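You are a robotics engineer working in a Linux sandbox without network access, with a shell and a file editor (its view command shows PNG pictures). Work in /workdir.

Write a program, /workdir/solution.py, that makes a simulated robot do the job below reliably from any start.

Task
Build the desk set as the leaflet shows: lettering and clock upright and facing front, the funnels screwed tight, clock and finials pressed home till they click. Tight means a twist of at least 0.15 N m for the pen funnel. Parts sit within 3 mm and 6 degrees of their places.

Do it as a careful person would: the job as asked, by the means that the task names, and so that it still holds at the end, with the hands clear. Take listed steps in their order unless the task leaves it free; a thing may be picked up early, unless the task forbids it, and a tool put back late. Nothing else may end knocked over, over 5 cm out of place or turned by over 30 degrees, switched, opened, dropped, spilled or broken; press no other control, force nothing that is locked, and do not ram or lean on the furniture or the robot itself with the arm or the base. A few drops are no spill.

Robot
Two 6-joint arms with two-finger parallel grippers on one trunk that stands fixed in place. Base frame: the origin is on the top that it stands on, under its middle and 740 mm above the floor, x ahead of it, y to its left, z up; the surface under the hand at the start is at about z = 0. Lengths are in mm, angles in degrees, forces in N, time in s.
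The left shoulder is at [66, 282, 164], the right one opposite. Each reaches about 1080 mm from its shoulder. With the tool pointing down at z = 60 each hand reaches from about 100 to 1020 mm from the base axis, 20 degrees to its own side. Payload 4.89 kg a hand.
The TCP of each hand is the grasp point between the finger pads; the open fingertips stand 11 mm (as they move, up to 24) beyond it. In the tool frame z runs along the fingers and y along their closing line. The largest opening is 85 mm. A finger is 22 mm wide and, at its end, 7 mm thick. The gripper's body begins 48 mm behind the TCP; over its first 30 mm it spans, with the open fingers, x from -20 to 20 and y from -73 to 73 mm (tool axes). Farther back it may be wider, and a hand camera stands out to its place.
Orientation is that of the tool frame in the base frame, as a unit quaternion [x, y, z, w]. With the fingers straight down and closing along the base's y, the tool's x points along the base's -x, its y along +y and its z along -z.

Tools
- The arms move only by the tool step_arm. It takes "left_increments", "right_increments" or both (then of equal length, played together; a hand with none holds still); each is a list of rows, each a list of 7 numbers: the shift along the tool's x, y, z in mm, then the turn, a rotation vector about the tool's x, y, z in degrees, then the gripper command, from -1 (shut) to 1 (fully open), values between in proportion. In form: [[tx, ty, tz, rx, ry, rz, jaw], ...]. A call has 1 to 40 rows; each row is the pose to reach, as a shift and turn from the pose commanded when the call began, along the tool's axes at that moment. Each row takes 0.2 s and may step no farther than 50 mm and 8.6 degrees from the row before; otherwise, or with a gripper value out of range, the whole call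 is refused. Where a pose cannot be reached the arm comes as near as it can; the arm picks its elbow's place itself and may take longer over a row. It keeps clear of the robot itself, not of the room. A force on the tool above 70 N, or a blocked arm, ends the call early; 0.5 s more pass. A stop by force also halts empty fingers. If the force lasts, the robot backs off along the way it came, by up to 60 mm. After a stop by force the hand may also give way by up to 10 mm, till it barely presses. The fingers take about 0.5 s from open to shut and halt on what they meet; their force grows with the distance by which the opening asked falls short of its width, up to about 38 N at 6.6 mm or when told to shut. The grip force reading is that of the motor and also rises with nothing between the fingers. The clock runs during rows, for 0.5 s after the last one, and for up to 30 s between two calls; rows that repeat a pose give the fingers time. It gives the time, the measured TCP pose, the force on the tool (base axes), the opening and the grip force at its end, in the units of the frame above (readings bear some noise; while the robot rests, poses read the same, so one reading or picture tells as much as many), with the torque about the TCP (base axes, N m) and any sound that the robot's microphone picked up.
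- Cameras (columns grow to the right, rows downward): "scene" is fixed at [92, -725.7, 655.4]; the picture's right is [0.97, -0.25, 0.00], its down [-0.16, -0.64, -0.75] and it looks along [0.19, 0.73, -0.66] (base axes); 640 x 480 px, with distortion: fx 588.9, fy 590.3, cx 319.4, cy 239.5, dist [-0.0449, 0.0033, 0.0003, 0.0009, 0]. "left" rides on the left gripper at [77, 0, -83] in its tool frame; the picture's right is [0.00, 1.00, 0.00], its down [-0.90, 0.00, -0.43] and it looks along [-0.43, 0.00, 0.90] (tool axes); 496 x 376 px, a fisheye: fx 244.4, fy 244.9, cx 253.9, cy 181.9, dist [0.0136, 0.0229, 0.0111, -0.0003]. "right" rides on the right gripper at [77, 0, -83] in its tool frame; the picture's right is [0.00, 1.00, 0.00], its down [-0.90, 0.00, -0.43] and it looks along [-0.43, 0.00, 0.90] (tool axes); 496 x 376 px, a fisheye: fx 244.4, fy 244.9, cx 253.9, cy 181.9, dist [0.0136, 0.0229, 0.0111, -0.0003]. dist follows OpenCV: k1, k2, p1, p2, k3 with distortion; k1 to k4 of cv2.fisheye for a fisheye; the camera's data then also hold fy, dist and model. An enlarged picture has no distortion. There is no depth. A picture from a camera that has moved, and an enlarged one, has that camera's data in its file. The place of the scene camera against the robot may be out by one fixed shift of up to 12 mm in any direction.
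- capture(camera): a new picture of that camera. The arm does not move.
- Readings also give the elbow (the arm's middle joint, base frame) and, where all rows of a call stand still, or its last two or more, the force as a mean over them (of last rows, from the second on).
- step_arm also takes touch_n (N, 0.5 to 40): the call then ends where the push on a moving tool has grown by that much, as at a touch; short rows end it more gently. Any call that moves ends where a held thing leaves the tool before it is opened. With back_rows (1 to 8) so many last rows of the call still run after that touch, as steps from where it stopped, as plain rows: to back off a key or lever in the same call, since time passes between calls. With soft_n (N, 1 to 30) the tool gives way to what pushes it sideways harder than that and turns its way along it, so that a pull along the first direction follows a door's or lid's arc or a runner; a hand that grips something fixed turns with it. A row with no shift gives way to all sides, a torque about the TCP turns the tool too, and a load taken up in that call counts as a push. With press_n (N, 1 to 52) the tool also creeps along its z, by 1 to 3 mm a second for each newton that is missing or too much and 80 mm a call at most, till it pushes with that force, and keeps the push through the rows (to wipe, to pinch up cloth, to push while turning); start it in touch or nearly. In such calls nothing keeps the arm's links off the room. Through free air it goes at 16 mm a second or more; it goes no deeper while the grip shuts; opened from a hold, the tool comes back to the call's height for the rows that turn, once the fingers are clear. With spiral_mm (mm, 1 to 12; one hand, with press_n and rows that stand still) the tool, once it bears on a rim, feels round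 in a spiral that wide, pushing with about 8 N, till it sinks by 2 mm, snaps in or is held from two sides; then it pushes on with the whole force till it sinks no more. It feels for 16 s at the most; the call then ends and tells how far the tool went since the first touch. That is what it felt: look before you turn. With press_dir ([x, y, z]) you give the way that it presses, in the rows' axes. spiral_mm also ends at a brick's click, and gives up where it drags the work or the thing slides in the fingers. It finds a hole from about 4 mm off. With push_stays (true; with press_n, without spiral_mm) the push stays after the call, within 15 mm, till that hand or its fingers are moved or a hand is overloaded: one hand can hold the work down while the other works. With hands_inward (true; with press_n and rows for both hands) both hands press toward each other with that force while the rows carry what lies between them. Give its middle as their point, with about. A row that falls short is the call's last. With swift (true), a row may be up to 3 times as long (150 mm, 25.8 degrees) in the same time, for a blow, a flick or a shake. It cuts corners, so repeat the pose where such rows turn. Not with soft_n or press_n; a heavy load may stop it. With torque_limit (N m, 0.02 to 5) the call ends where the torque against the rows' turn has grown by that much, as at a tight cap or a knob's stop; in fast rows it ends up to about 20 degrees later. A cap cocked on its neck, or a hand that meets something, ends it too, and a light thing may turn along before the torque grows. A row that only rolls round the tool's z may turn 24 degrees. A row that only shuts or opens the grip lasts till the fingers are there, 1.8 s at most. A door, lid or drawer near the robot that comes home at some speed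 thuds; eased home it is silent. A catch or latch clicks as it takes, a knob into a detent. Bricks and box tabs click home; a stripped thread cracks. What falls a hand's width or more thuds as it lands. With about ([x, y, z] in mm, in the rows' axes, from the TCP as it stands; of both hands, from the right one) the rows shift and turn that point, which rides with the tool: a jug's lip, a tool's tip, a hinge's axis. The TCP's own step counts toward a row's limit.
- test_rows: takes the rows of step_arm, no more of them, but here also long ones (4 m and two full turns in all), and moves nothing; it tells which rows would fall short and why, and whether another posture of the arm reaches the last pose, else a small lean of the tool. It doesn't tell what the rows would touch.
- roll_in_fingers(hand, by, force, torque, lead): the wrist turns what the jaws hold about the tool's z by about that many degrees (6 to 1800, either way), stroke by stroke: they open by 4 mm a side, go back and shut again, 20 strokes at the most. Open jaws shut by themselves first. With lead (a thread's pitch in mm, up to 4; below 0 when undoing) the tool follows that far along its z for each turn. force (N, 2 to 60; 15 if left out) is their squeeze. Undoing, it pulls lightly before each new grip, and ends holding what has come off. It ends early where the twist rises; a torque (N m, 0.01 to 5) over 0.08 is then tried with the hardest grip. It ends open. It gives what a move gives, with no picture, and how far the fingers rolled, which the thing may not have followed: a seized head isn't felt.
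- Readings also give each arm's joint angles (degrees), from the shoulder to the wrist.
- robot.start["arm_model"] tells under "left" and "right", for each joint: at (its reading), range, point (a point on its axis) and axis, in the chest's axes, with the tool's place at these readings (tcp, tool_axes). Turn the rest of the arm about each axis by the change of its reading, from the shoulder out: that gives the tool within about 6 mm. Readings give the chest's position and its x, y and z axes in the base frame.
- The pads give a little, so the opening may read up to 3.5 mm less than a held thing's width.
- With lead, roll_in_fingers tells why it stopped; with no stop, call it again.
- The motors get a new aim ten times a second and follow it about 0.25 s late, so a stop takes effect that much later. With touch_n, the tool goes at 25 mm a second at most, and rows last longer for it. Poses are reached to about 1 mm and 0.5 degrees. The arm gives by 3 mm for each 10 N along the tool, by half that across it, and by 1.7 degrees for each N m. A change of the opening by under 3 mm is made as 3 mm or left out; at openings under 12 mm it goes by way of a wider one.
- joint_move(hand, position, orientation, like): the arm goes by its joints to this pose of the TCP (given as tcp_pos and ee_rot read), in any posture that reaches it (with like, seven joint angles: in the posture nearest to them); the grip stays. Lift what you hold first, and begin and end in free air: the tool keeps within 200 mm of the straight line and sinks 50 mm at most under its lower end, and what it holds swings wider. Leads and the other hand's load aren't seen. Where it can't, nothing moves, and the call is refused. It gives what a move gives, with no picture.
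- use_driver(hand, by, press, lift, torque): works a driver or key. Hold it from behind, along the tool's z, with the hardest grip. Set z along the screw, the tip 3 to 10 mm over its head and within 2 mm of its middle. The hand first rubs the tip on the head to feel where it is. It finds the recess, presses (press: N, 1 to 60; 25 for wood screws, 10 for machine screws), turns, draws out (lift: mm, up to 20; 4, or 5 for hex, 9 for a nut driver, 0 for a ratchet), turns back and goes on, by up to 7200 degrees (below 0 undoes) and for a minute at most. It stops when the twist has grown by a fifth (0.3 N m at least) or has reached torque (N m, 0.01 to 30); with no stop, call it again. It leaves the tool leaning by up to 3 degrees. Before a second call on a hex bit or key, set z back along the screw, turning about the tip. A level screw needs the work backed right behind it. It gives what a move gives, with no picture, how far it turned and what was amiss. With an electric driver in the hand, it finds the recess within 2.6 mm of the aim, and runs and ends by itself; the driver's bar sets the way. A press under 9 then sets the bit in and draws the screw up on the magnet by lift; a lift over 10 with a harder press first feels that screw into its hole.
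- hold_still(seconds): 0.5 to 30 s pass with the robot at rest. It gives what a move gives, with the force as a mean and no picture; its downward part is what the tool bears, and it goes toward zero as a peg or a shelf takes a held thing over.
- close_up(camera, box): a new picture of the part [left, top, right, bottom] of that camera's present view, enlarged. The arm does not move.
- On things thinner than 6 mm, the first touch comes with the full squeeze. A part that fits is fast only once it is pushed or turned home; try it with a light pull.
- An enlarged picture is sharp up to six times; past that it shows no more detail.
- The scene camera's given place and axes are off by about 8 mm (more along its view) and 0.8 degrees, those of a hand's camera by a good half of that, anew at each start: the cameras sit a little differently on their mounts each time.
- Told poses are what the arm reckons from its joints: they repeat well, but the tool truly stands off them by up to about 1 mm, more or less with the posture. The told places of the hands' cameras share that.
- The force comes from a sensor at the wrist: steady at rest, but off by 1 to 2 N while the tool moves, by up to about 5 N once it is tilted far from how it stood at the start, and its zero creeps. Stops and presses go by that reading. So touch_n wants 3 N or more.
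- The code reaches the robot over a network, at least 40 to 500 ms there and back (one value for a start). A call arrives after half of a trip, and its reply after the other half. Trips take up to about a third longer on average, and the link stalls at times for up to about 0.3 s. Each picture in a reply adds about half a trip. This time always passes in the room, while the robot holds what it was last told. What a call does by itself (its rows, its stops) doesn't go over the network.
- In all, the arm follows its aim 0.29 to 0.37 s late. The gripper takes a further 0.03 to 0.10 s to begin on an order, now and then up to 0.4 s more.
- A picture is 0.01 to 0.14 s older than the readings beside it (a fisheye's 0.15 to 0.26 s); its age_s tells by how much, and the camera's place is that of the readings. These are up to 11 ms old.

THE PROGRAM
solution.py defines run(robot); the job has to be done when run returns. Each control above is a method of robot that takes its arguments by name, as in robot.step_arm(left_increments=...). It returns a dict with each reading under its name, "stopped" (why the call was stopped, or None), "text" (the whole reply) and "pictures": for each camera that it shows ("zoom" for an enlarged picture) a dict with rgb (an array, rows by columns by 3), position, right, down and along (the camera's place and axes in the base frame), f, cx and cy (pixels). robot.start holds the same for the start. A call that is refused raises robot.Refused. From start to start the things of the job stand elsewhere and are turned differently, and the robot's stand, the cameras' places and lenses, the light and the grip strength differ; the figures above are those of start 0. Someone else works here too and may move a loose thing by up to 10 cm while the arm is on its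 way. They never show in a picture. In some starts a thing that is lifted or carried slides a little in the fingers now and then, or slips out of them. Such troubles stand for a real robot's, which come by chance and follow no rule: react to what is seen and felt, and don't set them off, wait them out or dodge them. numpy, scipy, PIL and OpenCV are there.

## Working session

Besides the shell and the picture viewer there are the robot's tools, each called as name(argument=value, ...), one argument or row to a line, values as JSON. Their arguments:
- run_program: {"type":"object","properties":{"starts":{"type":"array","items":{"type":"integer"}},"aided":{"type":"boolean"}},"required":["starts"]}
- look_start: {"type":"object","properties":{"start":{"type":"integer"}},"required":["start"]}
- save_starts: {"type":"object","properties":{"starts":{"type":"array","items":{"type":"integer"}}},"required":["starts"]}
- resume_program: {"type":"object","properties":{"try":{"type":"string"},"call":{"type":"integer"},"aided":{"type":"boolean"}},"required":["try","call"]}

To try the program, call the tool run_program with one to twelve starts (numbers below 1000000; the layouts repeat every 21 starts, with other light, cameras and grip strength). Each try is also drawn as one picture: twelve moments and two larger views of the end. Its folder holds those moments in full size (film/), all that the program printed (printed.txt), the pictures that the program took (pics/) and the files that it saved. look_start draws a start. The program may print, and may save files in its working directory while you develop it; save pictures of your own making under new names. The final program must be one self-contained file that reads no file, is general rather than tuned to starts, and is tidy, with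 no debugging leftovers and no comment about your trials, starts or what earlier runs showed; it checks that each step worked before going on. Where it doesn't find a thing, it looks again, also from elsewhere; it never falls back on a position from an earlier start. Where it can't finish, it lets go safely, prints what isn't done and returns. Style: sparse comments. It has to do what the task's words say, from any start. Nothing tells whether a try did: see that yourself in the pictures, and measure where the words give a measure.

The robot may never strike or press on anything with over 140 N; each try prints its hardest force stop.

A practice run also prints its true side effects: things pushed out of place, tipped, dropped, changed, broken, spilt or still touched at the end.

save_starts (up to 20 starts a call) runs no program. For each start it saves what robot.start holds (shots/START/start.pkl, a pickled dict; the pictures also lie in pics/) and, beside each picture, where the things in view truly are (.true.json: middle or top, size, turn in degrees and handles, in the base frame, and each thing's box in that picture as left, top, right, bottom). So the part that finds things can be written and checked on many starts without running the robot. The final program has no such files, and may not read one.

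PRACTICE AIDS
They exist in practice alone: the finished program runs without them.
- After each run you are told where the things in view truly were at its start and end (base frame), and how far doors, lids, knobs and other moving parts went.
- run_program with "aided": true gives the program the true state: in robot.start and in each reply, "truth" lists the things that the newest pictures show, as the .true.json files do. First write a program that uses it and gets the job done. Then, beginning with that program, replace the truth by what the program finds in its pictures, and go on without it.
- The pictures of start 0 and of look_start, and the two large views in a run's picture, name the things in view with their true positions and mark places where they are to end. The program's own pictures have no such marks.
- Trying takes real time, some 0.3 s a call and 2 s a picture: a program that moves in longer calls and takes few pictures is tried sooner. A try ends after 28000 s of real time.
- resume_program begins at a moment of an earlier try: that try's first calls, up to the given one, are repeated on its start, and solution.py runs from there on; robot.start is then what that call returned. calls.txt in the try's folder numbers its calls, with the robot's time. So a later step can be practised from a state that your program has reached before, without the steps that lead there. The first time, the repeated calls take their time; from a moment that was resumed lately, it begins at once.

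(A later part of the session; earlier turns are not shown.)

```bash
cd /workdir; cat dev/p4_tfind.py dev/p4_sight.py
```

```text
# ---------------------------------------------------------------- finding things

CELL, MARGIN = 4.0, 50
PLAN = np.stack(np.meshgrid(np.arange(-56, 700, CELL), np.arange(-720, 720, CELL), [0.0], indexing='ij'), -1)[:, :, 0]
LEVEL = (8, 8, 1, 0.3, 0.3, 6)
WIDE = (14, 10, 7, 5, 3, 2, 1.5)


def from_above(views, layer, z):
    """The mean over all views of one of their layers, laid out on the plan at height z."""
    total, seen = np.zeros((2,) + PLAN.shape[:2], np.float32)
    for view in views:
        uv = np.float32(view.project(PLAN + z * Z))
        weight = cv2.remap(np.float32(view.fingers == 0), uv, None, cv2.INTER_NEAREST)
        total += weight * cv2.remap(np.float32(layer(view)), uv, None, cv2.INTER_LINEAR)
        seen += weight
    return total / np.maximum(seen, 1)


def oblongs(plan, half_x, half_y, count):
    """The places and turns at which the plan holds an oblong of this size, best first."""
    steps = np.arange(-36, 37) * CELL
    around = np.stack(np.meshgrid(steps, steps, [0.0], indexing='ij'), -1)[:, :, 0]
    scores = []
    for yaw in range(0, 180, 5):
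        out = (np.abs(apply(turn(Z, -yaw), around)[..., :2]) - (half_x, half_y)).max(-1)
        inside, border = out < 0, (out > 2) & (out < 16)
        scores.append(cv2.filter2D(plan, -1, np.float32(inside / inside.sum() - border / border.sum()),
                                   borderType=cv2.BORDER_CONSTANT))
    yaws, best, found = 5 * np.argmax(scores, 0), np.max(scores, 0) / 255, []
    for _ in range(count):
        at = np.unravel_index(best.argmax(), best.shape)
        found.append((float(best[at]), upright(PLAN[at], yaws[at])))
        best[(np.abs(apply(inv(found[-1][1]), PLAN)[..., :2]) < (half_x + 45, half_y + 45)).all(-1)] = -1
    return found


def best_views(views, point, count):
    def worth(view):
        return view.scale(point) * unit(view.camera[:3, 3] - point)[2] * (0.2 + view.shows(point, 60))

    return sorted([v for v in views if v.shows(point, 8)], key=worth)[-count:]


def agreement(thing, views, scenes=None):
    """The mean cover in the views that show the thing, without the worst third."""
    scores = [cover(v, thing, thing.T, scenes and scenes[v]) for v in best_views(views, thing.middle, 6)]
    scores = sorted(s for s in scores if s is not None)
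    return (float(np.mean(scores[len(scores) // 3:])) * (1 if len(scores) > 1 or len(views) < 2 else 0.75)
            if scores else 0.0)


def laid_on(thing, views, spread=LEVEL, reaches=WIDE, others=()):
    """Fits the thing to survey views; returns the share of its edges that were found."""
    chosen = best_views(views, thing.middle, 4)
    if not chosen:
        return 0.0
    thing.T, share = fit(thing, chosen, spread, others, reaches, loose=1.0)
    if thing.kind.fixture:
        thing.T = upright(thing.T[:3, 3] * [1, 1, 0], yaw_of(thing.T))
    return share


def find_base(views, known):
    """The base's pose; a base that is known already is not taken to have been turned round."""
    score, T = oblongs(from_above(views, lambda v: v.mask(GREEN), 18), 120, 58, 1)[0]
    if score < (0.15 if known else 0.3):
        return None
    ways = [Thing(BASE, T @ turn(Z, a)) for a in (0, 180)]
    if known:
        ways = [max(ways, key=lambda way: way.T[:3, 0] @ known.T[:3, 0]), Thing(BASE, known.T)]
    shares = [laid_on(base, views) for base in ways]
    marks = [fit(Thing(SOCKETS, b.T), best_views(views, b.middle, 4), LEVEL, reaches=(6, 4, 3, 2, 1), loose=3)[1]
             for b in ways]
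    return ways[int(np.argmax(np.add(marks, shares)))].T


def find_leaflet(views, base):
    plan = from_above(views, lambda v: v.mask(GREEN), 42)
    plan[(np.abs(apply(inv(base.T), PLAN)[..., :2]) < (150, 90)).all(-1)] = 0
    best = 0.35, None
    for _, T in oblongs(plan, 69, 17, 3):
        T = T @ turn(Z, 180 * (T[:3, 1] @ T[:3, 3] < 0))
        leaflet = Thing(LEAFLET, T @ frame(-LEAFLET.middle * [1, 1, 0]))
        best = max(best, (laid_on(leaflet, views) * min(1, 2 * agreement(leaflet, views)), leaflet), key=lambda b: b[0])
    return best[1]


def rack_load(rack, views):
    """The parts that stand in the rack's holes, each with its score."""
    homes = [(PILLAR, (x, -75, 22)) for x in (-28, 28)] + [(PEN, (x, 75, 6)) for x in (-28, 28)]
    load = [Thing(kind, rack.T @ frame(at), RACK_TOP, rack) for kind, at in homes]
    for thing in load:
        lean = 3 if thing.kind is PEN else 0.3
        laid_on(thing, views, (5, 5, 0.3, lean, lean, 0.3), WIDE[1:])
    return [(agreement(thing, views), thing) for thing in load]


def find_stands(views, known):
    """The rack with its load, the board and the neighbours' racks: all are slate blocks of much the same size."""
    def as_before(kind, T):
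        return sum(t.T[:3, 0] @ T[:3, 0] for t in known if t.kind is kind and np.linalg.norm((t.T - T)[:3, 3]) < 115)

    racks, boards, found = [], [], []
    for score, T in oblongs(from_above(views, lambda v: v.mask(SLATE), 24), 55, 100, 6):
        if score > 0.27 and np.linalg.norm(T[:3, 3]) > 90:
            rack, board = Thing(RACK, T), Thing(BOARD, T)
            laid_on(rack, views)
            boards.append((laid_on(board, views) * score + abs(as_before(BOARD, T)) / 2, T, board))
            for way in (Thing(RACK, rack.T @ turn(Z, a)) for a in (0, 180)):
                load = rack_load(way, views)
                parts = [Thing(SIGN, way.T @ shift(z=24), RACK_TOP, way)] + [t for seen, t in load if seen > 0.3]
                racks.append((np.mean([seen for seen, _ in load]) + as_before(RACK, way.T) / 2, T, way, *parts))
    for options in racks, boards:
        worth, T, *things = max(options, key=lambda option: option[0], default=(0, None))
        if worth > 0.3:
            found += things
            boards[:] = [option for option in boards if option[1] is not T]
    return found + [Thing(NEXT_DOOR, shift(*T[:2, 3]) @ np.diag([1, np.sign(T[1, 3]), 1, 1])) for _, T, _ in boards]


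def support(things, point):
    """The height of what lies under a point, and the fixture that it belongs to."""
    for thing in things:
        if thing.kind in (BASE, RACK, BOARD):
            T, half = thing.blocks()[0]
            if np.all(np.abs(apply(inv(T), point)[:2]) < half[:2] + 2):
                return 2 * half[2], thing
    return 0.0, None


def guesses_at(kind, view, uv, things):
    """Ways in which a thing of this kind may rest so that its middle shows at this pixel."""
    for level in (0.0, BOARD_TOP, TOP, RACK_TOP):
        for rest in kind.rests:
            middle = view.on_level(uv, level + apply(rest, kind.middle)[2])
            if any(support(things, middle + reach * heading(a))[0] == level
                   for reach, a in ((0, 0), *zip([18] * 4, (0, 90, 180, 270)))):
                spun = kind.round and abs(rest[2, 2]) > 0.99
                for yaw in (0,) if spun else range(0, 180 if kind is CASE else 360,
                                                 20 if kind.radius < 30 else 5 if kind is PEN else 12):
                    yield upright(np.r_[middle[:2], level], yaw) @ rest


def centred(view, like, thing, T, scene):
    """Slides the pose level to where it covers its colour best; returns the cover and the pose."""
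    found = stencil(view, thing, T, scene)
    if found is None:
        return 0.0, T
    middle = apply(T, thing.kind.middle)
    reach = int(min(min(thing.kind.radius, 20) * 0.6 * view.scale(middle), MARGIN))
    window = tuple(slice(side.start + MARGIN - reach, side.stop + MARGIN + reach) for side in found[0])
    _, score, _, best = cv2.minMaxLoc(cv2.matchTemplate(like[window], found[1], cv2.TM_CCORR))
    return score, moved(T, view.on_level(view.project(middle) + best - reach, middle[2]) - middle)


def barred(things, point):
    """Whether no part of the set can be at this point."""
    blocks = [b for t in things if t.kind in (LEAFLET, NEXT_DOOR) for b in t.blocks()] + TRUNK
    inside = np.all((point > PLAN[0, 0] - 10)[:2] & (point < PLAN[-1, -1])[:2])
    behind = any(abs(x) < 235 and y > -98 for x, y, _ in (apply(inv(t.T), point) for t in things if t.kind is LEAFLET))
    return behind or not inside or block_gap(blocks, np.r_[point, 0.0][None]) < 2


def candidates(kind, views, things):
    """Things of this kind that the views may show besides the known ones, each with its score."""
    sockets = [Thing(SOCKETS, t.T) for t in things if t.kind is BASE]
    scenes = {view: backdrop(view, None, things + sockets) for view in views}
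    likes = {view: view.mask(kind.colours[0]) * (scenes[view][1] == 0) for view in views}
    size = np.prod(np.sort(kind.high - kind.low)[1:])
    patches = []
    for view in views:
        like = cv2.morphologyEx(np.uint8(likes[view] > 110), cv2.MORPH_CLOSE, np.ones((3, 3)))
        if kind is PEN:
            like |= (view.mask(GOLD) > 40) & cv2.dilate(like, np.ones((21, 21)))
        _, _, stats, centres = cv2.connectedComponentsWithStats(like)
        for (*_, area), uv in zip(stats[1:], centres[1:]):
            point, steep = view.on_level(uv, 15), -view.rays(uv)[2]
            if steep > 0.5 and 0.08 < area / view.scale(point) ** 2 / size < 3 and not barred(things, point):
                patches.append((steep * view.scale(point) * (0.3 + view.shows(point, 30)), view, uv))
    found, probe = [], Thing(kind, np.eye(4))
    for _, view, uv in sorted(patches, key=lambda p: -p[0]):
        if sum(np.linalg.norm(view.project(t.middle) - uv) < 0.4 * kind.radius * view.scale(t.middle)
               for _, t in found) > 2:
            continue
        like = np.pad(np.float32(likes[view]), MARGIN)
        tried = sorted((centred(view, like, probe, T, scenes[view]) for T in guesses_at(kind, view, uv, things)),
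                       key=lambda g: -g[0])
        scored = [(agreement(t, views, scenes), t) for t in (Thing(kind, T) for score, T in tried[:8] if score > 0.3)]
        for score, thing in sorted(scored, key=lambda s: -s[0])[:2]:
            if score > 0.2:
                flat = np.abs(thing.T[2, :3]).max() > 0.9999
                share = laid_on(thing, views, (4, 4, 1, 1, 1, 10) if flat else (4, 4, 3, 8, 8, 10),
                                (4, 3, 2, 1.5, 1), things)
                found.append((agreement(thing, views, scenes) * (0.5 + 0.5 * share), thing))
    return found


def doubts(thing, mirages):
    """How often a closer look has not found such a thing there."""
    return sum(old.kind is thing.kind and np.linalg.norm(old.middle - thing.middle) < 15 for old in mirages)


def find_parts(wanted, views, things, mirages):
    """Finds as many of the wanted kinds (a list, with repeats) as the views show; finds that proved false rank last."""
    wanted, found = list(wanted), []
    scored = [c for kind in dict.fromkeys(wanted) for c in candidates(kind, views, things)]
    for score, thing in sorted(scored, key=lambda c: doubts(c[1], mirages) - c[0]):
        taken = block_gap([b for t in found for b in t.blocks()], np.r_[thing.middle, 0.0][None]) < 3
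        if (score > 0.3 + 0.15 * doubts(thing, mirages) and thing.kind in wanted
                and not taken and not barred(things, thing.middle)):
            thing.seat = support(things, thing.middle)[1]
            wanted.remove(thing.kind)
            found.append(thing)
    return found


def settle(thing, things):
    """Sets a pose that is nearly a plain rest exactly so; of a lying round thing it turns the x axis upward."""
    kind, middle = thing.kind, thing.middle
    R = thing.T[:3, :3]
    if kind.round and abs(R[2, 2]) < 0.95:
        y = unit(np.cross(R[:, 2], Z))
        R = np.c_[np.cross(y, R[:, 2]), y, R[:, 2]]
    thing.T = frame(middle - R @ kind.middle, R)
    level = support(things, middle)[0]
    for rest, twin in itertools.product(kind.rests[:3 if kind is CASE else 2], kind.twins):
        up = R @ (rest @ twin)[2, :3]
        height = level + apply(rest, kind.middle)[2]
        if angle_between(up, Z) < 5 and abs(middle[2] - height) < 2.5:
            R = turn(unit(np.cross(up, Z)), angle_between(up, Z))[:3, :3] @ R
            thing.T = frame(np.r_[middle[:2], height] - R @ kind.middle, R)
            return True
    return False


def orient_board(things):
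    """The board's short pegs are at the finials' end."""
    for board in [t for t in things if t.kind is BOARD]:
        ends = [apply(inv(board.T), t.middle)[1] * (1 if t.kind is FUNNEL else -1) for t in things
                if t.kind in (FINIAL, FUNNEL) and support(things, t.middle)[1] is board]
        board.T = board.T @ turn(Z, 180 * (sum(ends) < 0))


# ---------------------------------------------------------------- fitting outlines

HIDDEN, OWN = 255, 16


def sketch(view, camera, T, pieces, sunk):
    """The pieces' outlines in a view, in drawing order, as (piece, corners in the room, corners in the picture)."""
    eye, drawn = apply(inv(T), camera[:3, 3]), []
    for piece in sorted(pieces, key=lambda p: (p.layer, -np.linalg.norm(p.middle - eye))):
        if piece.face is not None and unit(eye - piece.middle) @ piece.face < 0.04:
            continue
        points = apply(T, piece.points)
        if points[:, 2].max() > sunk:
            points[:, 2] = np.maximum(points[:, 2], sunk)
            uv = np.clip(view.project(points, camera), -6000, 6000)
            hull = cv2.convexHull(np.float32(uv), returnPoints=False)[:, 0]
            drawn.append((piece, points[hull], uv[hull]))
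    return drawn


def paint(canvas, uv, value, origin=0):
    cv2.fillConvexPoly(canvas, np.int32(np.round((uv - origin) * 8)), int(value), cv2.LINE_8, 3)


def backdrop(view, thing, others):
    """The colours of other things behind this one, and where something stands before it."""
    behind = np.zeros(view.rgb.shape[:2], np.uint8)
    before = view.fingers.copy()
    eye = view.camera[:3, 3]
    depth = np.linalg.norm(thing.middle - eye) if thing and not thing.kind.fixture else np.inf
    for other in others:
        if other is not thing and not other.kind.fixture and view.shows(other.middle_in(view), -300):
            nearer = np.linalg.norm(other.middle_in(view) - eye) < depth
            for piece, _, uv in sketch(view, view.camera, other.pose_in(view), other.pieces, other.sunk):
                paint(*((before, uv, 1) if nearer else (behind, uv, piece.colour)))
    return behind, cv2.dilate(before, np.ones((5, 5), np.uint8))


def outline(view, camera, T, thing, scene):
    """Points on each piece's visible edges: in the room, in the picture, their normals, if the colour ends there."""
    drawn = sketch(view, camera, T, thing.pieces, thing.sunk)
    canvas, colours = scene[0].copy(), np.arange(256)
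    for k, (piece, _, uv) in enumerate(drawn):
        paint(canvas, uv, OWN + k)
        colours[OWN + k] = piece.colour
    canvas[scene[1] > 0] = HIDDEN
    canvas = np.pad(canvas[4:-4, 4:-4], 4, constant_values=HIDDEN)
    found = []
    for k, (piece, points, uv) in enumerate(drawn):
        sides = np.roll(uv, -1, 0) - uv
        ends = np.r_[0, np.cumsum(np.linalg.norm(sides, axis=1))]
        if ends[-1] < 12:
            continue
        count = int(np.clip(ends[-1] / 6, 16, 240))
        along = (np.arange(count) + 0.5) * ends[-1] / count
        side = np.searchsorted(ends, along) - 1
        share = ((along - ends[side]) / np.diff(ends)[side])[:, None]
        P = points[side] + share * (np.roll(points, -1, 0) - points)[side]
        at, normal = view.project(P, camera), unit(sides[side][:, ::-1] * [1, -1])
        normal *= np.sign(dot(normal, at - uv.mean(0)))
        inner, outer = (canvas[tuple(np.clip(np.round(at + s * normal).astype(int), 0, len(canvas) - 1).T[::-1])]
                        for s in (-1.4, 1.8))
        border = colours[outer] != piece.colour
        keep = (inner == OWN + k) & (outer < OWN + k) & (P[:, 2] > thing.sunk + 0.3)
        keep &= border | (piece.colour == PLAIN) | (piece.face is not None)
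        if keep.any():
            found.append((piece, P[keep], at[keep], normal[keep], border[keep]))
    return found


def find_edges(view, piece, at, normal, border, reach):
    """For each point, the way in pixels to the edge along its normal, and how surely it is that edge."""
    half = int(np.ceil(reach)) + 4
    steps = np.arange(-half, half + 1.0)
    u, v = np.float32(at.T[:, :, None] + normal.T[:, :, None] * steps)
    colour = cv2.remap(view.balanced, u, v, cv2.INTER_LINEAR, borderMode=cv2.BORDER_REPLICATE)
    slope = np.linalg.norm(colour[:, 4:-2] - colour[:, 2:-4], axis=2)
    sure = ramp(slope, 0.015, 0.06)
    if piece.colour != PLAIN or piece.against:
        like = cv2.remap(view.mask(piece.against or piece.colour), u, v, cv2.INTER_LINEAR,
                         borderMode=cv2.BORDER_REPLICATE)
        like = like / (-255 if piece.against else 255)
        drop = np.maximum(like[:, :-6] - like[:, 6:], like[:, 1:-5] - like[:, 5:-1])
        sure = sure * np.where(border[:, None] | bool(piece.against), np.clip(2 * drop + 0.1, 0.02, 1), 1)
    score = np.sqrt(slope) * sure * np.exp(-0.7 * (steps[3:-3] / max(reach, 2)) ** 2)
    rows, best = np.arange(len(at)), np.clip(score.argmax(1), 1, score.shape[1] - 2)
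    for _ in range(2):
        best = np.clip(best + np.argmax([slope[rows, best + d] for d in (-1, 0, 1)], 0) - 1, 1, score.shape[1] - 2)
    a, b, c = (slope[rows, best + d] for d in (-1, 0, 1))
    return steps[3 + best] + np.clip(0.5 * (c - a) / np.maximum(2 * b - a - c, 1e-6), -1, 1), sure[rows, best]


def fit(thing, views, spread, others=(), reaches=(5, 3, 1.5, 0.8, 0.6), axes=np.eye(3), loose=0.25):
    """The pose that lays the thing's edges on those in the views, and the share of edges that were found.

    spread tells how far the pose may be from the thing's present one (three shifts and three turns about the axes).
    loose is how far each view but the last may be off. In each view the outline may also be a little fat or lean.
    """
    T, centre = thing.T.copy(), thing.pivot
    scenes = [backdrop(v, thing, others) for v in views]
    both = np.kron(np.eye(2), axes)
    give = np.array([[loose, loose, 0.12]] * (len(views) - 1) + [[0.05, 0.05, 0.12]])
    prior = np.diag(np.r_[np.zeros(6), give.ravel() ** -2.0])
    prior[:6, :6] = both @ np.diag(np.array(spread, float) ** -2) @ both.T
    slips, shares = np.zeros((len(views), 3)), []
    for reach in reaches:
        middle = apply(T, centre)
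        H, shares = prior.copy(), []
        g = -prior @ np.r_[middle - apply(thing.T, centre), rotvec(T @ inv(thing.T)), slips.ravel()]
        for k, view in enumerate(views):
            across = np.linalg.svd(unit(middle - view.camera[:3, 3])[None])[2][1:]
            camera, scale = moved(view.camera, -slips[k, :2] @ across), view.scale(middle)
            rows = []
            for piece, P, at, normal, border in outline(view, camera, T, thing, scenes[k]):
                way, sure = find_edges(view, piece, at, normal, border, max(reach * scale, 2))
                m = np.c_[normal, -dot(normal, at - view.centre) / view.f] @ camera[:3, :3].T
                fat = np.full(len(P), 1.0 if piece.face is None else 0.0)
                error = way * apply(inv(camera), P)[:, 2] / view.f - fat * slips[k, 2]
                rows.append(np.c_[m, np.radians(np.cross(P - middle, m)), m @ across.T, fat,
                                  error, sure, 0 * fat + piece.trust])
            if not rows:
                continue
            rows = np.vstack(rows)
            J, (error, sure, trust) = rows[:, :9], rows[:, 9:].T
            noise = 0.07 + 0.35 / scale
            weight = (trust * sure / (1 + (error / max(0.45 * reach, 2 * noise)) ** 2)
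                      * min(1, 25 / len(rows)) / noise ** 2)
            own = np.r_[0:6, 6 + 3 * k:9 + 3 * k]
            H[np.ix_(own, own)] += J.T @ (J * weight[:, None])
            g[own] += J.T @ (weight * error)
            shares.append(np.average((sure > 0.35) * (np.abs(error) < 0.2 + 1.3 / scale), weights=trust)
                          * min(1, len(rows) / 12))
        step = np.linalg.solve(H, g)
        T = frame(middle + step[:3]) @ turn(step[3:6], 1) @ frame(-middle) @ T
        slips += step[6:].reshape(-1, 3)
    return T, float(np.mean(sorted(shares)[len(shares) // 3:])) if shares else 0.0


def stencil(view, thing, T, scene=None):
    """Weights that pick out the thing's main colour at this pose: their corner, the weights, and the colours drawn."""
    drawn = sketch(view, view.camera, T, thing.pieces, thing.sunk)
    corners = np.vstack([uv for _, _, uv in drawn])
    rim = int(np.clip(2.0 * view.scale(T[:3, 3]), 2, 8))
    low = np.clip(corners.min(0) - rim - 2, 0, len(view.rgb)).astype(int)
    high = np.clip(corners.max(0) + rim + 3, 0, len(view.rgb)).astype(int)
    if np.prod(high - low) < 0.6 * np.prod(np.ptp(corners, axis=0)) + 20:
        return None
    window = np.s_[low[1]:high[1], low[0]:high[0]]
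    canvas = np.zeros(high[::-1] - low[::-1], np.uint8) if scene is None else scene[0][window].copy()
    for piece, _, uv in drawn:
        paint(canvas, uv, OWN + piece.colour, low)
    key = thing.kind.colours[0]
    whole = np.count_nonzero(canvas == OWN + key)
    if scene is not None:
        canvas[scene[1][window] > 0] = HIDDEN
    inside = canvas == OWN + key
    if np.count_nonzero(inside) < max(0.4 * whole, 8):
        return None
    border = cv2.dilate(np.uint8(inside), np.ones((2 * rim + 1,) * 2, np.uint8)).astype(bool)
    border &= (canvas % OWN != key) & (canvas != HIDDEN) & (canvas != OWN + PLAIN)
    return window, np.float32(inside / inside.sum() - border / max(border.sum(), 1)) / 255, canvas


def cover(view, thing, T, scene=None):
    """How well the thing's colours at this pose fill their places in the view and end there; None if out of sight."""
    found = stencil(view, thing, T, scene)
    if found is None:
        return None
    window, weights, canvas = found
    key, *others = thing.kind.colours
    score = float(np.sum(view.mask(key)[window] * weights))
    second = max(others, key=lambda colour: np.sum(canvas == OWN + colour), default=None)
    if second and np.any(canvas == OWN + second):
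        score *= 0.3 + 0.7 * ramp(view.mask(second)[window][canvas == OWN + second].mean(), 30, 170)
    return score


def sampled(layer, view, T, points):
    """A layer of the view at rows of points on a part."""
    return cv2.remap(layer, np.float32(view.project(apply(T, points))), None, cv2.INTER_LINEAR)


def mark_seen(kind, T, view):
    """How much the view speaks for (above zero) or against the part's mark being where this pose puts it."""
    light = np.log(0.1 + view.balanced[..., 1])
    if kind is PILLAR:
        inside, outside = sampled(light, view, T, [[(r, side * y, 52) for r in np.linspace(3.8, 6.2, 6)
                                                    for side in (1, -1)] for y in (0.85, 1.95)])
        return 3 * abs(np.mean(outside - inside))
    facing = ramp(-unit(apply(inv(T), view.camera[:3, 3]) - kind.middle)[1], 0.15, 0.35)
    if kind is CASE:
        spokes = [[r * heading(a) for r in np.linspace(16, 23, 15)] for a in ANY_ROLL]
        seen = np.median(np.ptp(sampled(light, view, T @ RECESS, spokes), axis=1)) / 0.22
    else:
        letters = [[(x, -1, z) for x in np.linspace(-30, 30, 90)] for z in np.linspace(14, 22, 8)]
        seen = sampled(view.mask(GOLD), view, T, letters).mean() / 20
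    return 1.5 * facing * min(seen - 1, 1)


def sign_end(pose):
    """The upper and the lower corner at the end of a held sign that lies under the camera."""
    return np.array([(42.5, 0, 34), (42.5, 0, 0)]) * (np.sign(pose[0, 0]), 1, 1)


def corner_rays(view, pose):
    """The rays, in the tool's frame, to the two corners of that end. The base or a pillar must lie behind it."""
    upper, lower = sign_end(pose)
    path = view.project(apply(view.tool @ pose, [upper * (0.47, 1, 1), upper, lower, lower - 70 * Z]))
    rows = np.arange(min(path[0, 1], len(view.rgb) - 1), max(path[:, 1].min(), 0), -0.5)
    uv = np.c_[np.interp(-rows, -path[:, 1], path[:, 0]), rows]
    colour = cv2.remap(view.balanced, np.float32(uv + np.outer((-1, 0, 1), (1, 0))[:, None]), None, cv2.INTER_LINEAR)
    r, g, b = np.log(colour.mean(0) + 0.05).T
    step = np.linalg.norm(gaussian_filter1d([0.5 * g, 3 * (g - r), 5 * (g - b)], 4, order=1), axis=0)
    end, length = np.argmax((g - r > 0.27) | (g - b > 0.55)), max(2 * (path[1, 1] - path[2, 1]), 30)
    span = np.arange(max(end - int(1.9 * length), 0), max(end - int(0.2 * length) - 12, 1))
    return view.rays(uv[[span[np.argmax(step[span])], end]]) @ view.tool[:3, :3]


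def calibrate(hand, base, views):
    """Finds where the hand's camera truly sits from its views of the base's sockets; returns the base's pose."""
    def found(view, x, y):
        marks = Thing(SOCKETS, base.T @ shift(x, y))
        marks.T = fit(marks, [view], (9, 9, 7, 0.3, 0.3, 2), reaches=(10, 8, 5, 3, 1.5))[0]
        return fit(marks, [view], (5, 5, 5, 2, 2, 2), reaches=(1.5, 1, 0.6, 0.6))

    corners, seen = np.vstack([p.points for p in FRAMES[::2]]), []
    for view in views:
        T, share = max((found(view, *at) for at in itertools.product((0, -9, 9), repeat=2)), key=lambda f: f[1])
        if share > 0.6:
            seen.append((view, view.project(apply(T, corners))))
    if len(seen) < 4:
        raise Trouble(f'the {hand.name} camera does not see the sockets well enough')
    spread = np.r_[50, 50, 0.7, 0.15, 0.15, 10, 4, 4, 7, 0.5, 0.5, 0.5,
                   np.tile([0.15, 0.15, 0.15, 0.06, 0.06, 0.06], len(seen))]
    level = upright(base.T[:3, 3] * [1, 1, 0], yaw_of(base.T))

    def errors(x):
        points, lens = apply(level @ twist(x[:6]), corners), LENS @ twist(x[6:12])
        return np.concatenate([x / spread] + [(v.project(points, v.tool @ twist(off) @ lens) - uv).ravel() / 0.12
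                                              for (v, uv), off in zip(seen, x[12:].reshape(-1, 6))])

    x = least_squares(errors, np.zeros(len(spread)), max_nfev=12).x
    hand.lens = LENS @ twist(x[6:12])
    return level @ twist(x[:6])
```

```bash
cd /workdir; cat dev/p5_space.py; sed -n 1,240p dev/p2_arm.py
```

```text
# ---------------------------------------------------------------- keeping clear

PARKS = [np.array([a, -38, 100, 62, 90, 0], float) for a in (-20, 20, 60, 95, -60)]
BODY_GAP, FOREARM_GAP, TRUNK_GAP, ARM_GAP = 25.0, 32.0, 13.0, 28.0
LEVERS = np.array([9, 9, 7, 5, 4.5, 1.8])
TRAVEL_GAP = 15.0
UNSEEN = [block((-300, -900, 0), (430, 900, 160)), block((430, -900, 0), (900, 900, 270))]


def arm_beads(hand, q, width=OPEN):
    gripper = np.vstack([PALM, finger_beads(width)[::6]])
    return np.concatenate([hand.arm.links(q), carried(hand.arm.pose(q), gripper)], -2)


class Space:
    """Judges stacks of poses of one hand against the room, the trunk and both arms."""

    def __init__(self, cell, hand, blocks, others):
        self.arm, self.refused, self.blocks, self.others = hand.arm, hand.refused, blocks, others
        self.body, self.daring = cell.body(), cell.daring

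    def gaps(self, q, T, width, load):
        links, palm, near = self.arm.links(q), carried(T, PALM), finger_beads(width)
        near = carried(T, near if load is None else np.vstack([near, load]))
        room = np.minimum(block_gap(self.blocks + self.body, near) - 0.4,
                          block_gap(self.blocks, np.concatenate([palm, (links + BULK)[:, 15:]], 1)) - 6)
        gripper = np.concatenate([palm, near[:, near[0, :, 3] > 5][:, ::2]], 1)
        moving = np.concatenate([gripper, links[:, 6:]], 1)
        own = [block_gap(TRUNK, moving) - TRUNK_GAP,
               gap_between(np.concatenate([gripper, links[:, WRIST]], 1), links[:, UPPER]) - BODY_GAP,
               gap_between(np.concatenate([gripper, links[:, -3:]], 1), links[:, FORE]) - FOREARM_GAP,
               np.max([gap_between(moving, other) for other in self.others], 0) - ARM_GAP]
        shunned = [np.linalg.norm((q - posture) * LEVERS, axis=1) - 20 for posture in self.refused]
        return room, np.min([np.min(own, 0) + self.daring, *shunned], 0)

    def slack(self, poses, width, load=None):
        """The spare distance at each pose; below zero a pose is not to be used."""
        T = np.reshape(poses, (-1, 4, 4))
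        q = self.arm.joints(T)
        least = np.full(len(T), -99.0)
        reached = np.flatnonzero(~np.isnan(q[:, 0]))
        for k in range(0, len(reached), 200):
            some = reached[k:k + 200]
            least[some] = np.minimum(*self.gaps(q[some], T[some], width, load))
        return least.reshape(np.shape(poses)[:-2])

    def swing(self, qa, qb, step):
        return np.linspace(qa, qb, int(np.linalg.norm((qb - qa) * LEVERS) / step) + 2)

    def route(self, start, goal, width, load=None):
        """A clear way from start to goal as a list of poses, or None. A long one rises first; it slows near things."""
        ends = np.array([start, goal])
        q_ends = self.arm.joints(ends)
        if np.isnan(q_ends).any():
            return None
        room_ends, own_ends = self.gaps(q_ends, ends, width, load)

        def clear(q, widening):
            away = np.linalg.norm((q[:, None] - q_ends) * LEVERS, axis=2)
            some = (away.min(1) < 200) | (np.arange(len(q)) % 3 == (len(q) - 1) % 3)
            room, own = self.gaps(q[some], self.arm.pose(q[some]), width, load)
            wanted = np.minimum(np.minimum(room_ends, 3) - 1 + widening * away[some], TRAVEL_GAP).min(1)
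            return np.all(room >= wanted) and np.all(own >= np.minimum(own_ends - 2 + 0.03 * away[some], 0).min(1))

        def joined(qa, qb):
            return clear(self.swing(qa, qb, 8), 0.08)

        def raised(T, height):
            q = self.arm.joints(np.array([T] + line(T, moved(T, Z * max(0, height - T[2, 3])), 7)))
            return list(q[::4]) + [q[-1]] if np.isfinite(q).all() and clear(q, 0.03) else None

        span = np.linalg.norm((q_ends[0] - q_ends[1]) * LEVERS)
        stops = None
        heights = ((0, 150, 210, 270, 340) if span < 330 else
                   (210, 270, 150, 340, 0) if load is None else (110, 160, 210, 270, 340, 0))
        for height in heights:
            out, back = raised(start, height), raised(goal, height)
            if out and back and joined(out[-1], back[-1]):
                stops = out + back[::-1]
                break
        if stops is None:
            out, back = (next(filter(None, (raised(T, h) for h in (270, 210, 150))), [q]) for T, q in zip(ends, q_ends))
            middle = search(out[-1], back[-1], joined)
            if middle is None:
                return None
            stops = out + middle + back[::-1]
        fine = np.concatenate([self.swing(a, b, 8) for a, b in zip(stops, stops[1:])])
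        poses, way = self.arm.pose(fine), [start]
        strides = minimum_filter1d(np.clip(2.2 * self.gaps(fine, poses, width, load)[0], 12, 46), 9)
        for here, ahead, stride in zip(poses, poses[1:], strides):
            if len(line(way[-1], ahead, stride)) > 1:
                way.append(here)
        return way[1:] + [goal]


def search(qa, qb, joined):
    """Stops between two postures, found by growing a tree from each; None if the trees don't meet."""
    draw = np.random.default_rng(0)
    trees = [[qa]], [[qb]]

    def nearest(tree, q):
        return min(tree, key=lambda branch: np.linalg.norm((branch[-1] - q) * LEVERS))

    for k in range(500):
        aim = qa + (qb - qa) * draw.random() + draw.normal(0, [25, 22, 25, 30, 18, 50]) + [0, -5, -12, -15, 0, 0]
        aim = np.clip(aim, JOINT_RANGE[:, 0] + 3, JOINT_RANGE[:, 1] - 3)
        branch = nearest(trees[k % 2], aim)
        way = aim - branch[-1]
        q = branch[-1] + way * min(1, draw.uniform(60, 400) / np.linalg.norm(way * LEVERS))
        if not joined(branch[-1], q):
            continue
        trees[k % 2].append(branch + [q])
        other = nearest(trees[1 - k % 2], q)
        if joined(q, other[-1]):
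            path = (branch + [q] + other[::-1])[::1 - 2 * (k % 2)]
            stops = [path.pop(0)]
            while path:
                skip = next(i for i in range(len(path) - 1, -1, -1) if i == 0 or joined(stops[-1], path[i]))
                stops, path = stops + [path[skip]], path[skip + 1:]
            return stops
    return None


class Cell:
    """Both hands and what is known to stand round them."""

    def __init__(self, robot):
        self.robot = robot
        self.hands = [Hand(robot, 'left'), Hand(robot, 'right')]
        self.base, self.things, self.fixed = None, [], UNSEEN
        self.tried, self.mirages, self.daring = [], [], 0

    def other(self, hand):
        return self.hands[hand is self.hands[0]]

    def body(self, radius=77):
        """The trunk and the feet of both arms."""
        return TRUNK + [rod(radius, 0, 235, *(hand.arm.foot * hand.arm.mirror)[:2]) for hand in self.hands]

    def loose(self, kind):
        return [thing for thing in self.things if thing.kind is kind and not thing.fitted]

    def space(self, hand, without=(), as_it_is=False):
        """Unless it is taken as it is, the idle arm may be in whichever parking pose suits."""
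        skip = list(without) + [h.held.thing for h in self.hands if h.held]
        blocks = [TABLE, WALL] + self.fixed + [b for t in self.things if t not in skip for b in t.blocks()]
        idle = self.other(hand)
        others = ([arm_beads(idle, idle.q, idle.width)] if as_it_is
                  else [arm_beads(idle, q) for q in PARKS[::2] + PARKS[3:4]])
        return Space(self, hand, blocks, others)

    def drive(self, hand, goal, width=None):
        """Takes the hand to the goal while the other one stays; False if no way is found.

        It first rises, if need be, to where the fingers have room to go to their new width.
        """
        space, width = self.space(hand, as_it_is=True), hand.asked if width is None else width
        if width != hand.asked:
            sweep = np.vstack([finger_beads(w) for w in np.linspace(hand.asked, width, 5)])
            lifts = (moved(hand.T, height * Z) for height in (0, 25, 50, 90, 140))
            roomy = next((T for T in lifts if block_gap(space.blocks, carried(T, sweep)) > 8), None)
            if roomy is None or roomy[2, 3] > hand.T[2, 3] and not self.drive(hand, roomy):
                return False
        way = space.route(hand.T, goal, *((hand.held.width, hand.held.beads()) if hand.held else (width,)))
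        why = way and hand.play([hand.T] * (width != hand.asked) + way, width)
        if why:
            raise Trouble(f'the {hand.name} hand was stopped on its way: {why}')
        return bool(way)

    def park(self, hand, postures):
        return any(self.drive(hand, hand.arm.pose(q)) for q in postures)

    def travel(self, hand, goal, width=None, then=()):
        """Takes the hand to the goal, first parking the other arm clear of it and of the poses that follow."""
        idle = self.other(hand)
        postures = hand.arm.joints(np.array([goal, *then]))
        if np.isnan(postures).any():
            raise Trouble('a pose is out of reach')
        mine = arm_beads(hand, postures).reshape(-1, 4)

        def room(q):
            return min(gap_between(mine, arm_beads(idle, q)), 70)

        if idle.T[2, 3] > 400 and room(idle.q) >= min(50, max(map(room, PARKS)) - 3) and self.drive(hand, goal, width):
            return
        for again in (False, True):
            for q in sorted(PARKS, key=room, reverse=True)[:3]:
                if room(q) > ARM_GAP - 3 and self.drive(idle, idle.arm.pose(q)) and self.drive(hand, goal, width):
                    return
            if not again:
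                self.park(hand, PARKS[:2])
        raise Trouble(f'no clear way for the {hand.name} hand')


# ---------------------------------------------------------------- arm model

OPEN, EMPTY = 85.0, 0.8
JOINT_RANGE = np.array([[-165, 165], [-90, 107], [12, 161], [-61, 268], [12, 165], [-172, 172]], float)
LENS = frame((76.7, 0, -82.9), np.c_[[0, 1, 0], [-0.9027, 0, -0.4302], [-0.4302, 0, 0.9027]])
LENS[:3, :3] = Rotation.from_matrix(LENS[:3, :3]).as_matrix()


def tip(width):
    """How far the fingertips stand beyond the TCP at this opening."""
    return np.sqrt(57.15 ** 2 - (width / 2 - 5.7) ** 2) - 32.7


def beads(a, b, radius, n):
    return np.c_[np.linspace(a, b, n), np.full(n, radius)]


def finger_beads(width):
    """Spheres that fill both fingers and their links, in the tool frame."""
    y, t = width / 2, tip(width)
    knuckle = np.array([0, y + 22.5 + 31 * (1 - width / OPEN) * (1 - 0.1 * width / OPEN) - 4,
                        t - 95 + 6 * (1 - width / OPEN)])
    side = [beads((x, y + 3.6, t - 3.6), (x, y + 3.6, t - 35), 3.6, 8) for x in (-7.4, 0, 7.4)]
    side += [beads((x, y + 0.6, t - 0.6), (x, y + 4.4, t - 0.6), 0.6, 2) for x in (-10.5, 10.5)]
    side += [beads((0, y + 5.5, t - 12), (0, y + 6, t - 36), 5.5, 5)]
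    for x in (-7, 7):
        side += [beads((x, y + 8, t - 45), (x, y + 25, t - 50), 7.5, 3),
                 beads((x, y + 25, t - 50), knuckle + (x, 0, 0), 7.5, 6),
                 beads((x * 1.8, y + 6, t - 47), (x * 1.8, 13, -77), 7, 6)]
    side = np.vstack(side)
    return np.vstack([side, side * [1, -1, 1, 1]])


PALM = np.vstack([beads((0, 0, -66), (0, 0, -66), 20, 1), beads((0, -26, -84), (0, 26, -84), 22, 4),
                  beads((0, 0, -118), (0, 0, -150), 43, 3), beads((-41, 0, -90), (-41, 0, -108), 20, 2),
                  beads((82, -3, -96), (82, 3, -96), 22, 2), beads((45, 0, -118), (66, 0, -108), 13, 3)])


def link_beads():
    """Spheres round the arm as weights on its foot, elbow, wrist and four axes, with their radii."""
    foot, elbow, wrist, up, n, a, z = np.eye(7)
    w = wrist + 134 * n
    upper = [beads(foot - 160 * up, foot - 160 * up, 77, 1), beads(foot - 110 * up, foot + 10 * up, 62, 4),
             beads(foot + 50 * n, foot + 155 * n, 63, 4), beads(foot + 138 * n, elbow + 138 * n, 53, 12)]
    fore = [beads(elbow + 150 * n, elbow + 10 * n, 62, 4), beads(elbow + 7 * n, wrist + 7 * n, 44, 12)]
    hand = [beads(wrist - 10 * n, w, 45, 5), beads(w - 25 * a, w + 100 * a, 45, 5),
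            beads(w + 100 * a - 25 * z, w + 100 * a + 90 * z, 44, 5)]
    return np.vstack(upper + fore + hand)


LINKS = link_beads()
UPPER, FORE, WRIST = slice(0, 21), slice(21, 37), slice(37, 52)
# Against the room the forearm counts as thicker, most of all at its square end.
BULK = np.outer(np.r_[np.zeros(25), np.full(11, 10), 38, np.full(15, 2)], (0, 0, 0, 1))


def dot(a, b):
    return np.sum(a * b, axis=-1, keepdims=True)


def level_axes(q1):
    return (np.concatenate(v, -1) for v in ([np.cos(q1), np.sin(q1), 0 * q1], [-np.sin(q1), np.cos(q1), 0 * q1]))


class Arm:
    """Kinematics of one arm, for single poses or stacks; the left arm is the right one's mirror image."""

    def __init__(self, foot):
        self.foot = np.array([foot[0], -abs(foot[1]), 164.0])
        self.mirror = np.array([1, -np.sign(foot[1]), 1.0])

    def chain(self, q):
        q1, q2, q3, q4, q5, q6 = np.split(np.radians(q), 6, axis=-1)
        u, n = level_axes(q1)
        elbow = self.foot + 425 * (np.sin(q2) * u + np.cos(q2) * Z)
        wrist = elbow + 392 * (np.sin(q2 + q3) * u + np.cos(q2 + q3) * Z)
        pitch = q2 + q3 - q4
        a = np.cos(pitch) * u - np.sin(pitch) * Z
        z = -np.sin(q5) * (np.cos(pitch) * Z + np.sin(pitch) * u) + np.cos(q5) * n
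        x = -a * np.cos(q6) - np.cross(z, a) * np.sin(q6)
        return np.stack([self.foot + 0 * n, elbow, wrist, Z + 0 * n, n, a, z, x], -2) * self.mirror

    def pose(self, q):
        _, _, wrist, _, n, a, z, x = np.moveaxis(self.chain(q), -2, 0)
        T = np.zeros(x.shape[:-1] + (4, 4))
        T[..., :3, :], T[..., 3, 3] = np.stack([x, np.cross(z, x), z, wrist + 134 * n + 100 * a + 242 * z], -1), 1
        return T

    def joints(self, T):
        """The elbow-up joint angles for tool poses; NaN where they are out of range."""
        x, z = T[..., :3, 0] * self.mirror, T[..., :3, 2] * self.mirror
        w = T[..., :3, 3] * self.mirror - 242 * z - self.foot
        reach = np.maximum(np.hypot(w[..., :1], w[..., 1:2]), 135)
        q1 = np.arctan2(w[..., 1:2], w[..., :1]) - np.arcsin(134 / reach)
        u, n = level_axes(q1)
        a = unit(np.cross(z, n))
        r, h = dot(w - 100 * a, u), dot(w - 100 * a, Z)
        bend = np.clip((r * r + h * h - 425 ** 2 - 392 ** 2) / (2 * 425 * 392), -1, 1)
        q3 = np.arccos(bend)
        q2 = np.arctan2(r, h) - np.arctan2(392 * np.sin(q3), 425 + 392 * bend)
        q = np.degrees(np.concatenate([q1, q2, q3, q2 + q3 - np.arctan2(-dot(a, Z), dot(a, u)),
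                                       np.arccos(np.clip(dot(z, n), -1, 1)),
                                       np.arctan2(-dot(x, np.cross(z, a)), -dot(x, a))], -1))
        q[..., 0], q[..., 3] = wrap(q[..., 0]), wrap(q[..., 3] - 103) + 103
        fine = np.all((q >= JOINT_RANGE[:, 0]) & (q <= JOINT_RANGE[:, 1]), axis=-1, keepdims=True) & (reach > 150)
        return np.where(fine, q, np.nan)

    def links(self, q):
        return with_radii(LINKS[:, :7] @ self.chain(q)[..., :7, :], LINKS[:, 7])


def with_radii(centres, radii):
    return np.concatenate([centres, np.broadcast_to(radii[:, None], centres.shape[:-1] + (1,))], -1)


def carried(T, spheres):
    return with_radii(spheres[:, :3] @ np.swapaxes(T[..., :3, :3], -1, -2) + T[..., None, :3, 3], spheres[:, 3])


def gap_between(a, b):
    """The least distance between two sets of spheres, or between each pair of two stacks of sets."""
    p, q = a[..., :3], np.swapaxes(b[..., :3], -1, -2)
    d = np.sqrt(np.abs(dot(p, p) + np.sum(q * q, axis=-2, keepdims=True) - 2 * p @ q))
    return (d - a[..., 3:] - b[..., None, :, 3]).min((-1, -2))


def block(low, high, T=np.eye(4)):
    low, high = np.array(low, float), np.array(high, float)
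    return T @ frame((low + high) / 2), (high - low) / 2


def rod(radius, low, high, x=0.0, y=0.0):
    return shift(x, y, (low + high) / 2), np.array([radius, (high - low) / 2])


def block_gap(blocks, spheres, far=60.0):
    """The least distance, up to far, from blocks and rods to a set of spheres or to each set of a stack."""
    flat = spheres.reshape(-1, 4)
    centres, least = np.ascontiguousarray(flat[:, :3].T), np.full(len(flat), far)
    low, high = (flat[:, :3] - flat[:, 3:]).min(0) - far, (flat[:, :3] + flat[:, 3:]).max(0) + far
    for T, half in blocks:
        extent = np.abs(T[:3, :3]) @ half[[0, -2, -1]]
        if np.all((T[:3, 3] + extent > low) & (T[:3, 3] - extent < high)):
            d = np.abs(T[:3, :3].T @ (centres - T[:3, 3:]))
            d = (d if len(half) == 3 else np.array([np.hypot(d[0], d[1]), d[2]])) - half[:, None]
            distance = np.sqrt((np.maximum(d, 0) ** 2).sum(0)) + np.minimum(d.max(0), 0)
            least = np.minimum(least, distance - flat[:, 3])
    return least.reshape(spheres.shape[:-1]).min(-1)


TRUNK = [block((-50, -50, 0), (50, 50, 92)), block((-130, -28, 85), (68, 28, 114)),
         block((-26, -26, 0), (26, 26, 1100), shift(z=100) @ turn(Y, -15))]
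TABLE, WALL = block((-2000, -2000, -500), (2000, 2000, 0)), block((685, -2000, 0), (2000, 2000, 2000))


class Hand:
    """One arm's controls and readings."""

    def __init__(self, robot, name):
        self.robot, self.name = robot, name
        self.arm = Arm(robot.start['arm_model'][name]['point'][0])
        self.optics = robot.start['pictures'][name]
        self.reply, self.sounds = robot.start, ''
        self.lens, self.calibrated, self.mounts, self.white = LENS.copy(), False, [], None
        self.asked, self.held, self.refused = OPEN, None, []

    def read(self, what):
        return np.array(self.reply[f'{self.name}_{what}'], float)

    @property
    def T(self):
        return frame(self.read('tcp_pos'), Rotation.from_quat(self.read('ee_rot')).as_matrix())

    @property
    def width(self):
        return float(self.read('gripper_width'))

    @property
    def q(self):
        return np.delete(self.read('joint angles'), 2)

    def rows(self, poses, width):
        jaw, here = float(np.clip(width / 42.5 - 1, -1, 1)), inv(self.T)
        return {f'{self.name}_increments': [[*map(float, untwist(here @ P)), jaw] for P in poses]}

    def note(self, reply):
        self.reply = reply
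        CLOCKS.append(reply['t'])  # dbg
        for k in set(reply) - set(self.robot.start) - {'stopped'}:  # dbg
            if not any(w in k for w in ('joints allow', 'mean force', 'stopped in row', 'stops so far', 'hardest press')): log('    reply', k, str(reply[k])[:150])  # dbg
        if any('out of reach' in k for k in reply): balk(self, reply)  # dbg
        if any('leant' in k or 'hardest' in k for k in reply) and not hasattr(self, 'told'): self.told = print('LEANT', [k for k in reply if 'leant' in k], self.q.round(1).tolist())  # dbg
        self.sounds += ' '.join(str(v) for k, v in reply.items() if 'sound' in k or 'hear' in k)
        return reply['stopped'] or next((k for k in reply if 'out of reach' in k), None)

    def balks(self, reply, poses):
        """Whether the reply tells of a pose that the arm can't take; its posture is avoided from then on."""
        words = next((v for k, v in reply.items() if 'out of reach' in k or 'fall short' in k), None)
        if words:
            q = self.arm.joints(poses[int(re.search(r'\d+', words)[0]) - 1])
            self.refused += [q] * bool(np.isfinite(q).all())
            log('    balks', self.name, q.round(1).tolist(), words[:90])  # dbg
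        return bool(words)

    def reaches(self, *poses):
        poses = [P for A, B in zip([self.T, *poses], poses) for P in line(A, B, 15.0)]
        return not self.balks(self.robot.test_rows(**self.rows(poses, self.asked)), poses)

    def play(self, poses, width=None, **options):
        """Runs through the poses; returns why it stopped early, or None."""
        self.asked = self.asked if width is None else width
        poses = poses if options else poses + poses[-1:] * 2
        while poses:
            poses = [P for A, B in zip([self.T, *poses], poses) for P in line(A, B, 48.0, 7.6)]
            n, here = 1, inv(self.T)
            while n < min(40, len(poses)) and np.linalg.norm(rotvec(here @ poses[n])) < 95:
                n += 1
            why = self.note(self.robot.step_arm(**self.rows(poses[:n], self.asked), **options))
            if self.held and (self.width < EMPTY or 'left the tool' in (why or '')):
                raise Trouble(f'the {self.held.thing.kind.name} slipped')
            if self.balks(self.reply, poses) or why:
                return why
            poses = poses[n:]
        return None

    def move(self, goal, width=None, step=44.0, **options):
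        return self.play(line(self.T, goal, step), width, **options)

    def jaws(self, width):
        self.play([self.T], width)
        return self.width
```

```bash
cd /workdir; for d in runs/04[3-9]_* runs/05*; do grep -H "Trying again" $d/printed.txt 2>/dev/null | sed 's/runs\///; s/\/printed.txt//' ; done | grep -E "slipped|did not come with|no place to look|slid|swung|put down" | cut -c1-110
```

```text
043_start19: 586 Trying again: the finial had to be put down.
043_start28: 167 Trying again: the clock case slid in the fingers.
043_start30: 280 Trying again: the clock did not come with the fingers.
043_start30: 392 Trying again: the clock did not come with the fingers.
043_start30: 670 Trying again: the sign slid in the fingers.
043_start30: 903 Trying again: the sign slid in the fingers.
043_start30: 909 Trying again: the sign slid in the fingers.
043_start33: 193 Trying again: the clock case slid in the fingers.
043_start33: 454 Trying again: the pillar did not come with the fingers.
043_start33: 620 Trying again: the pillar did not come with the fingers.
043_start33: 851 Trying again: the pillar slipped.
043_start36: 335 Trying again: the clock slid in the fingers.
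043_start58: 387 Trying again: the clock slid in the fingers.
046_start21: 167 Trying again: the clock case slid in the fingers.
046_start21: 655 Trying again: the rosette did not come with the fingers.
046_start21: 677 Trying again: the left hand finds no place to look from.
046_start22: 220 Trying again: the clock case slid in the fingers.
046_start22:1015 Trying again: the funnel slid in the fingers.
046_start23: 206 Trying again: the clock case slid in the fingers.
046_start35: 326 Trying again: the pillar slid in the fingers.
046_start51: 607 Trying again: the finial did not come with the fingers.
046_start51: 723 Trying again: the rosette did not come with the fingers.
046_start51: 960 Trying again: the funnel slid in the fingers.
049_start40: 226 Trying again: the clock case did not come with the fingers.
049_start40: 965 Trying again: the left hand finds no place to look from.
049_start44: 702 Trying again: the finial did not come with the fingers.
049_start46: 206 Trying again: the clock case slid in the fingers.
049_start48: 750 Trying again: the finial slipped.
050_start50: 391 Trying again: the left hand finds no place to look from.
050_start53:1192 Trying again: the funnel slid in the fingers.
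050_start65: 443 Trying again: the pillar did not come with the fingers.
050_start65: 660 Trying again: the finial did not come with the fingers.
052_start73: 875 Trying again: the funnel slid in the fingers.
052_start73:1036 Trying again: the funnel did not come with the fingers.
052_start74:1176 Trying again: the pen slid in the fingers.
052_start75: 187 Trying again: the clock case slid in the fingers.
052_start75:1208 Trying again: the funnel slipped.
052_start77: 959 Trying again: the finial slid in the fingers.
052_start77: 975 Trying again: the finial had to be put down.
052_start79: 730 Trying again: the right hand finds no place to look from.
052_start79: 919 Trying again: the sign did not come with the fingers.
052_start79: 970 Trying again: the sign did not come with the fingers.
052_start79:1018 Trying again: the sign did not come with the fingers.
052_start79:1101 Trying again: the right hand finds no place to look from.
052_start79:1146 Trying again: the right hand finds no place to look from.
052_start79:1189 Trying again: the right hand finds no place to look from.
```

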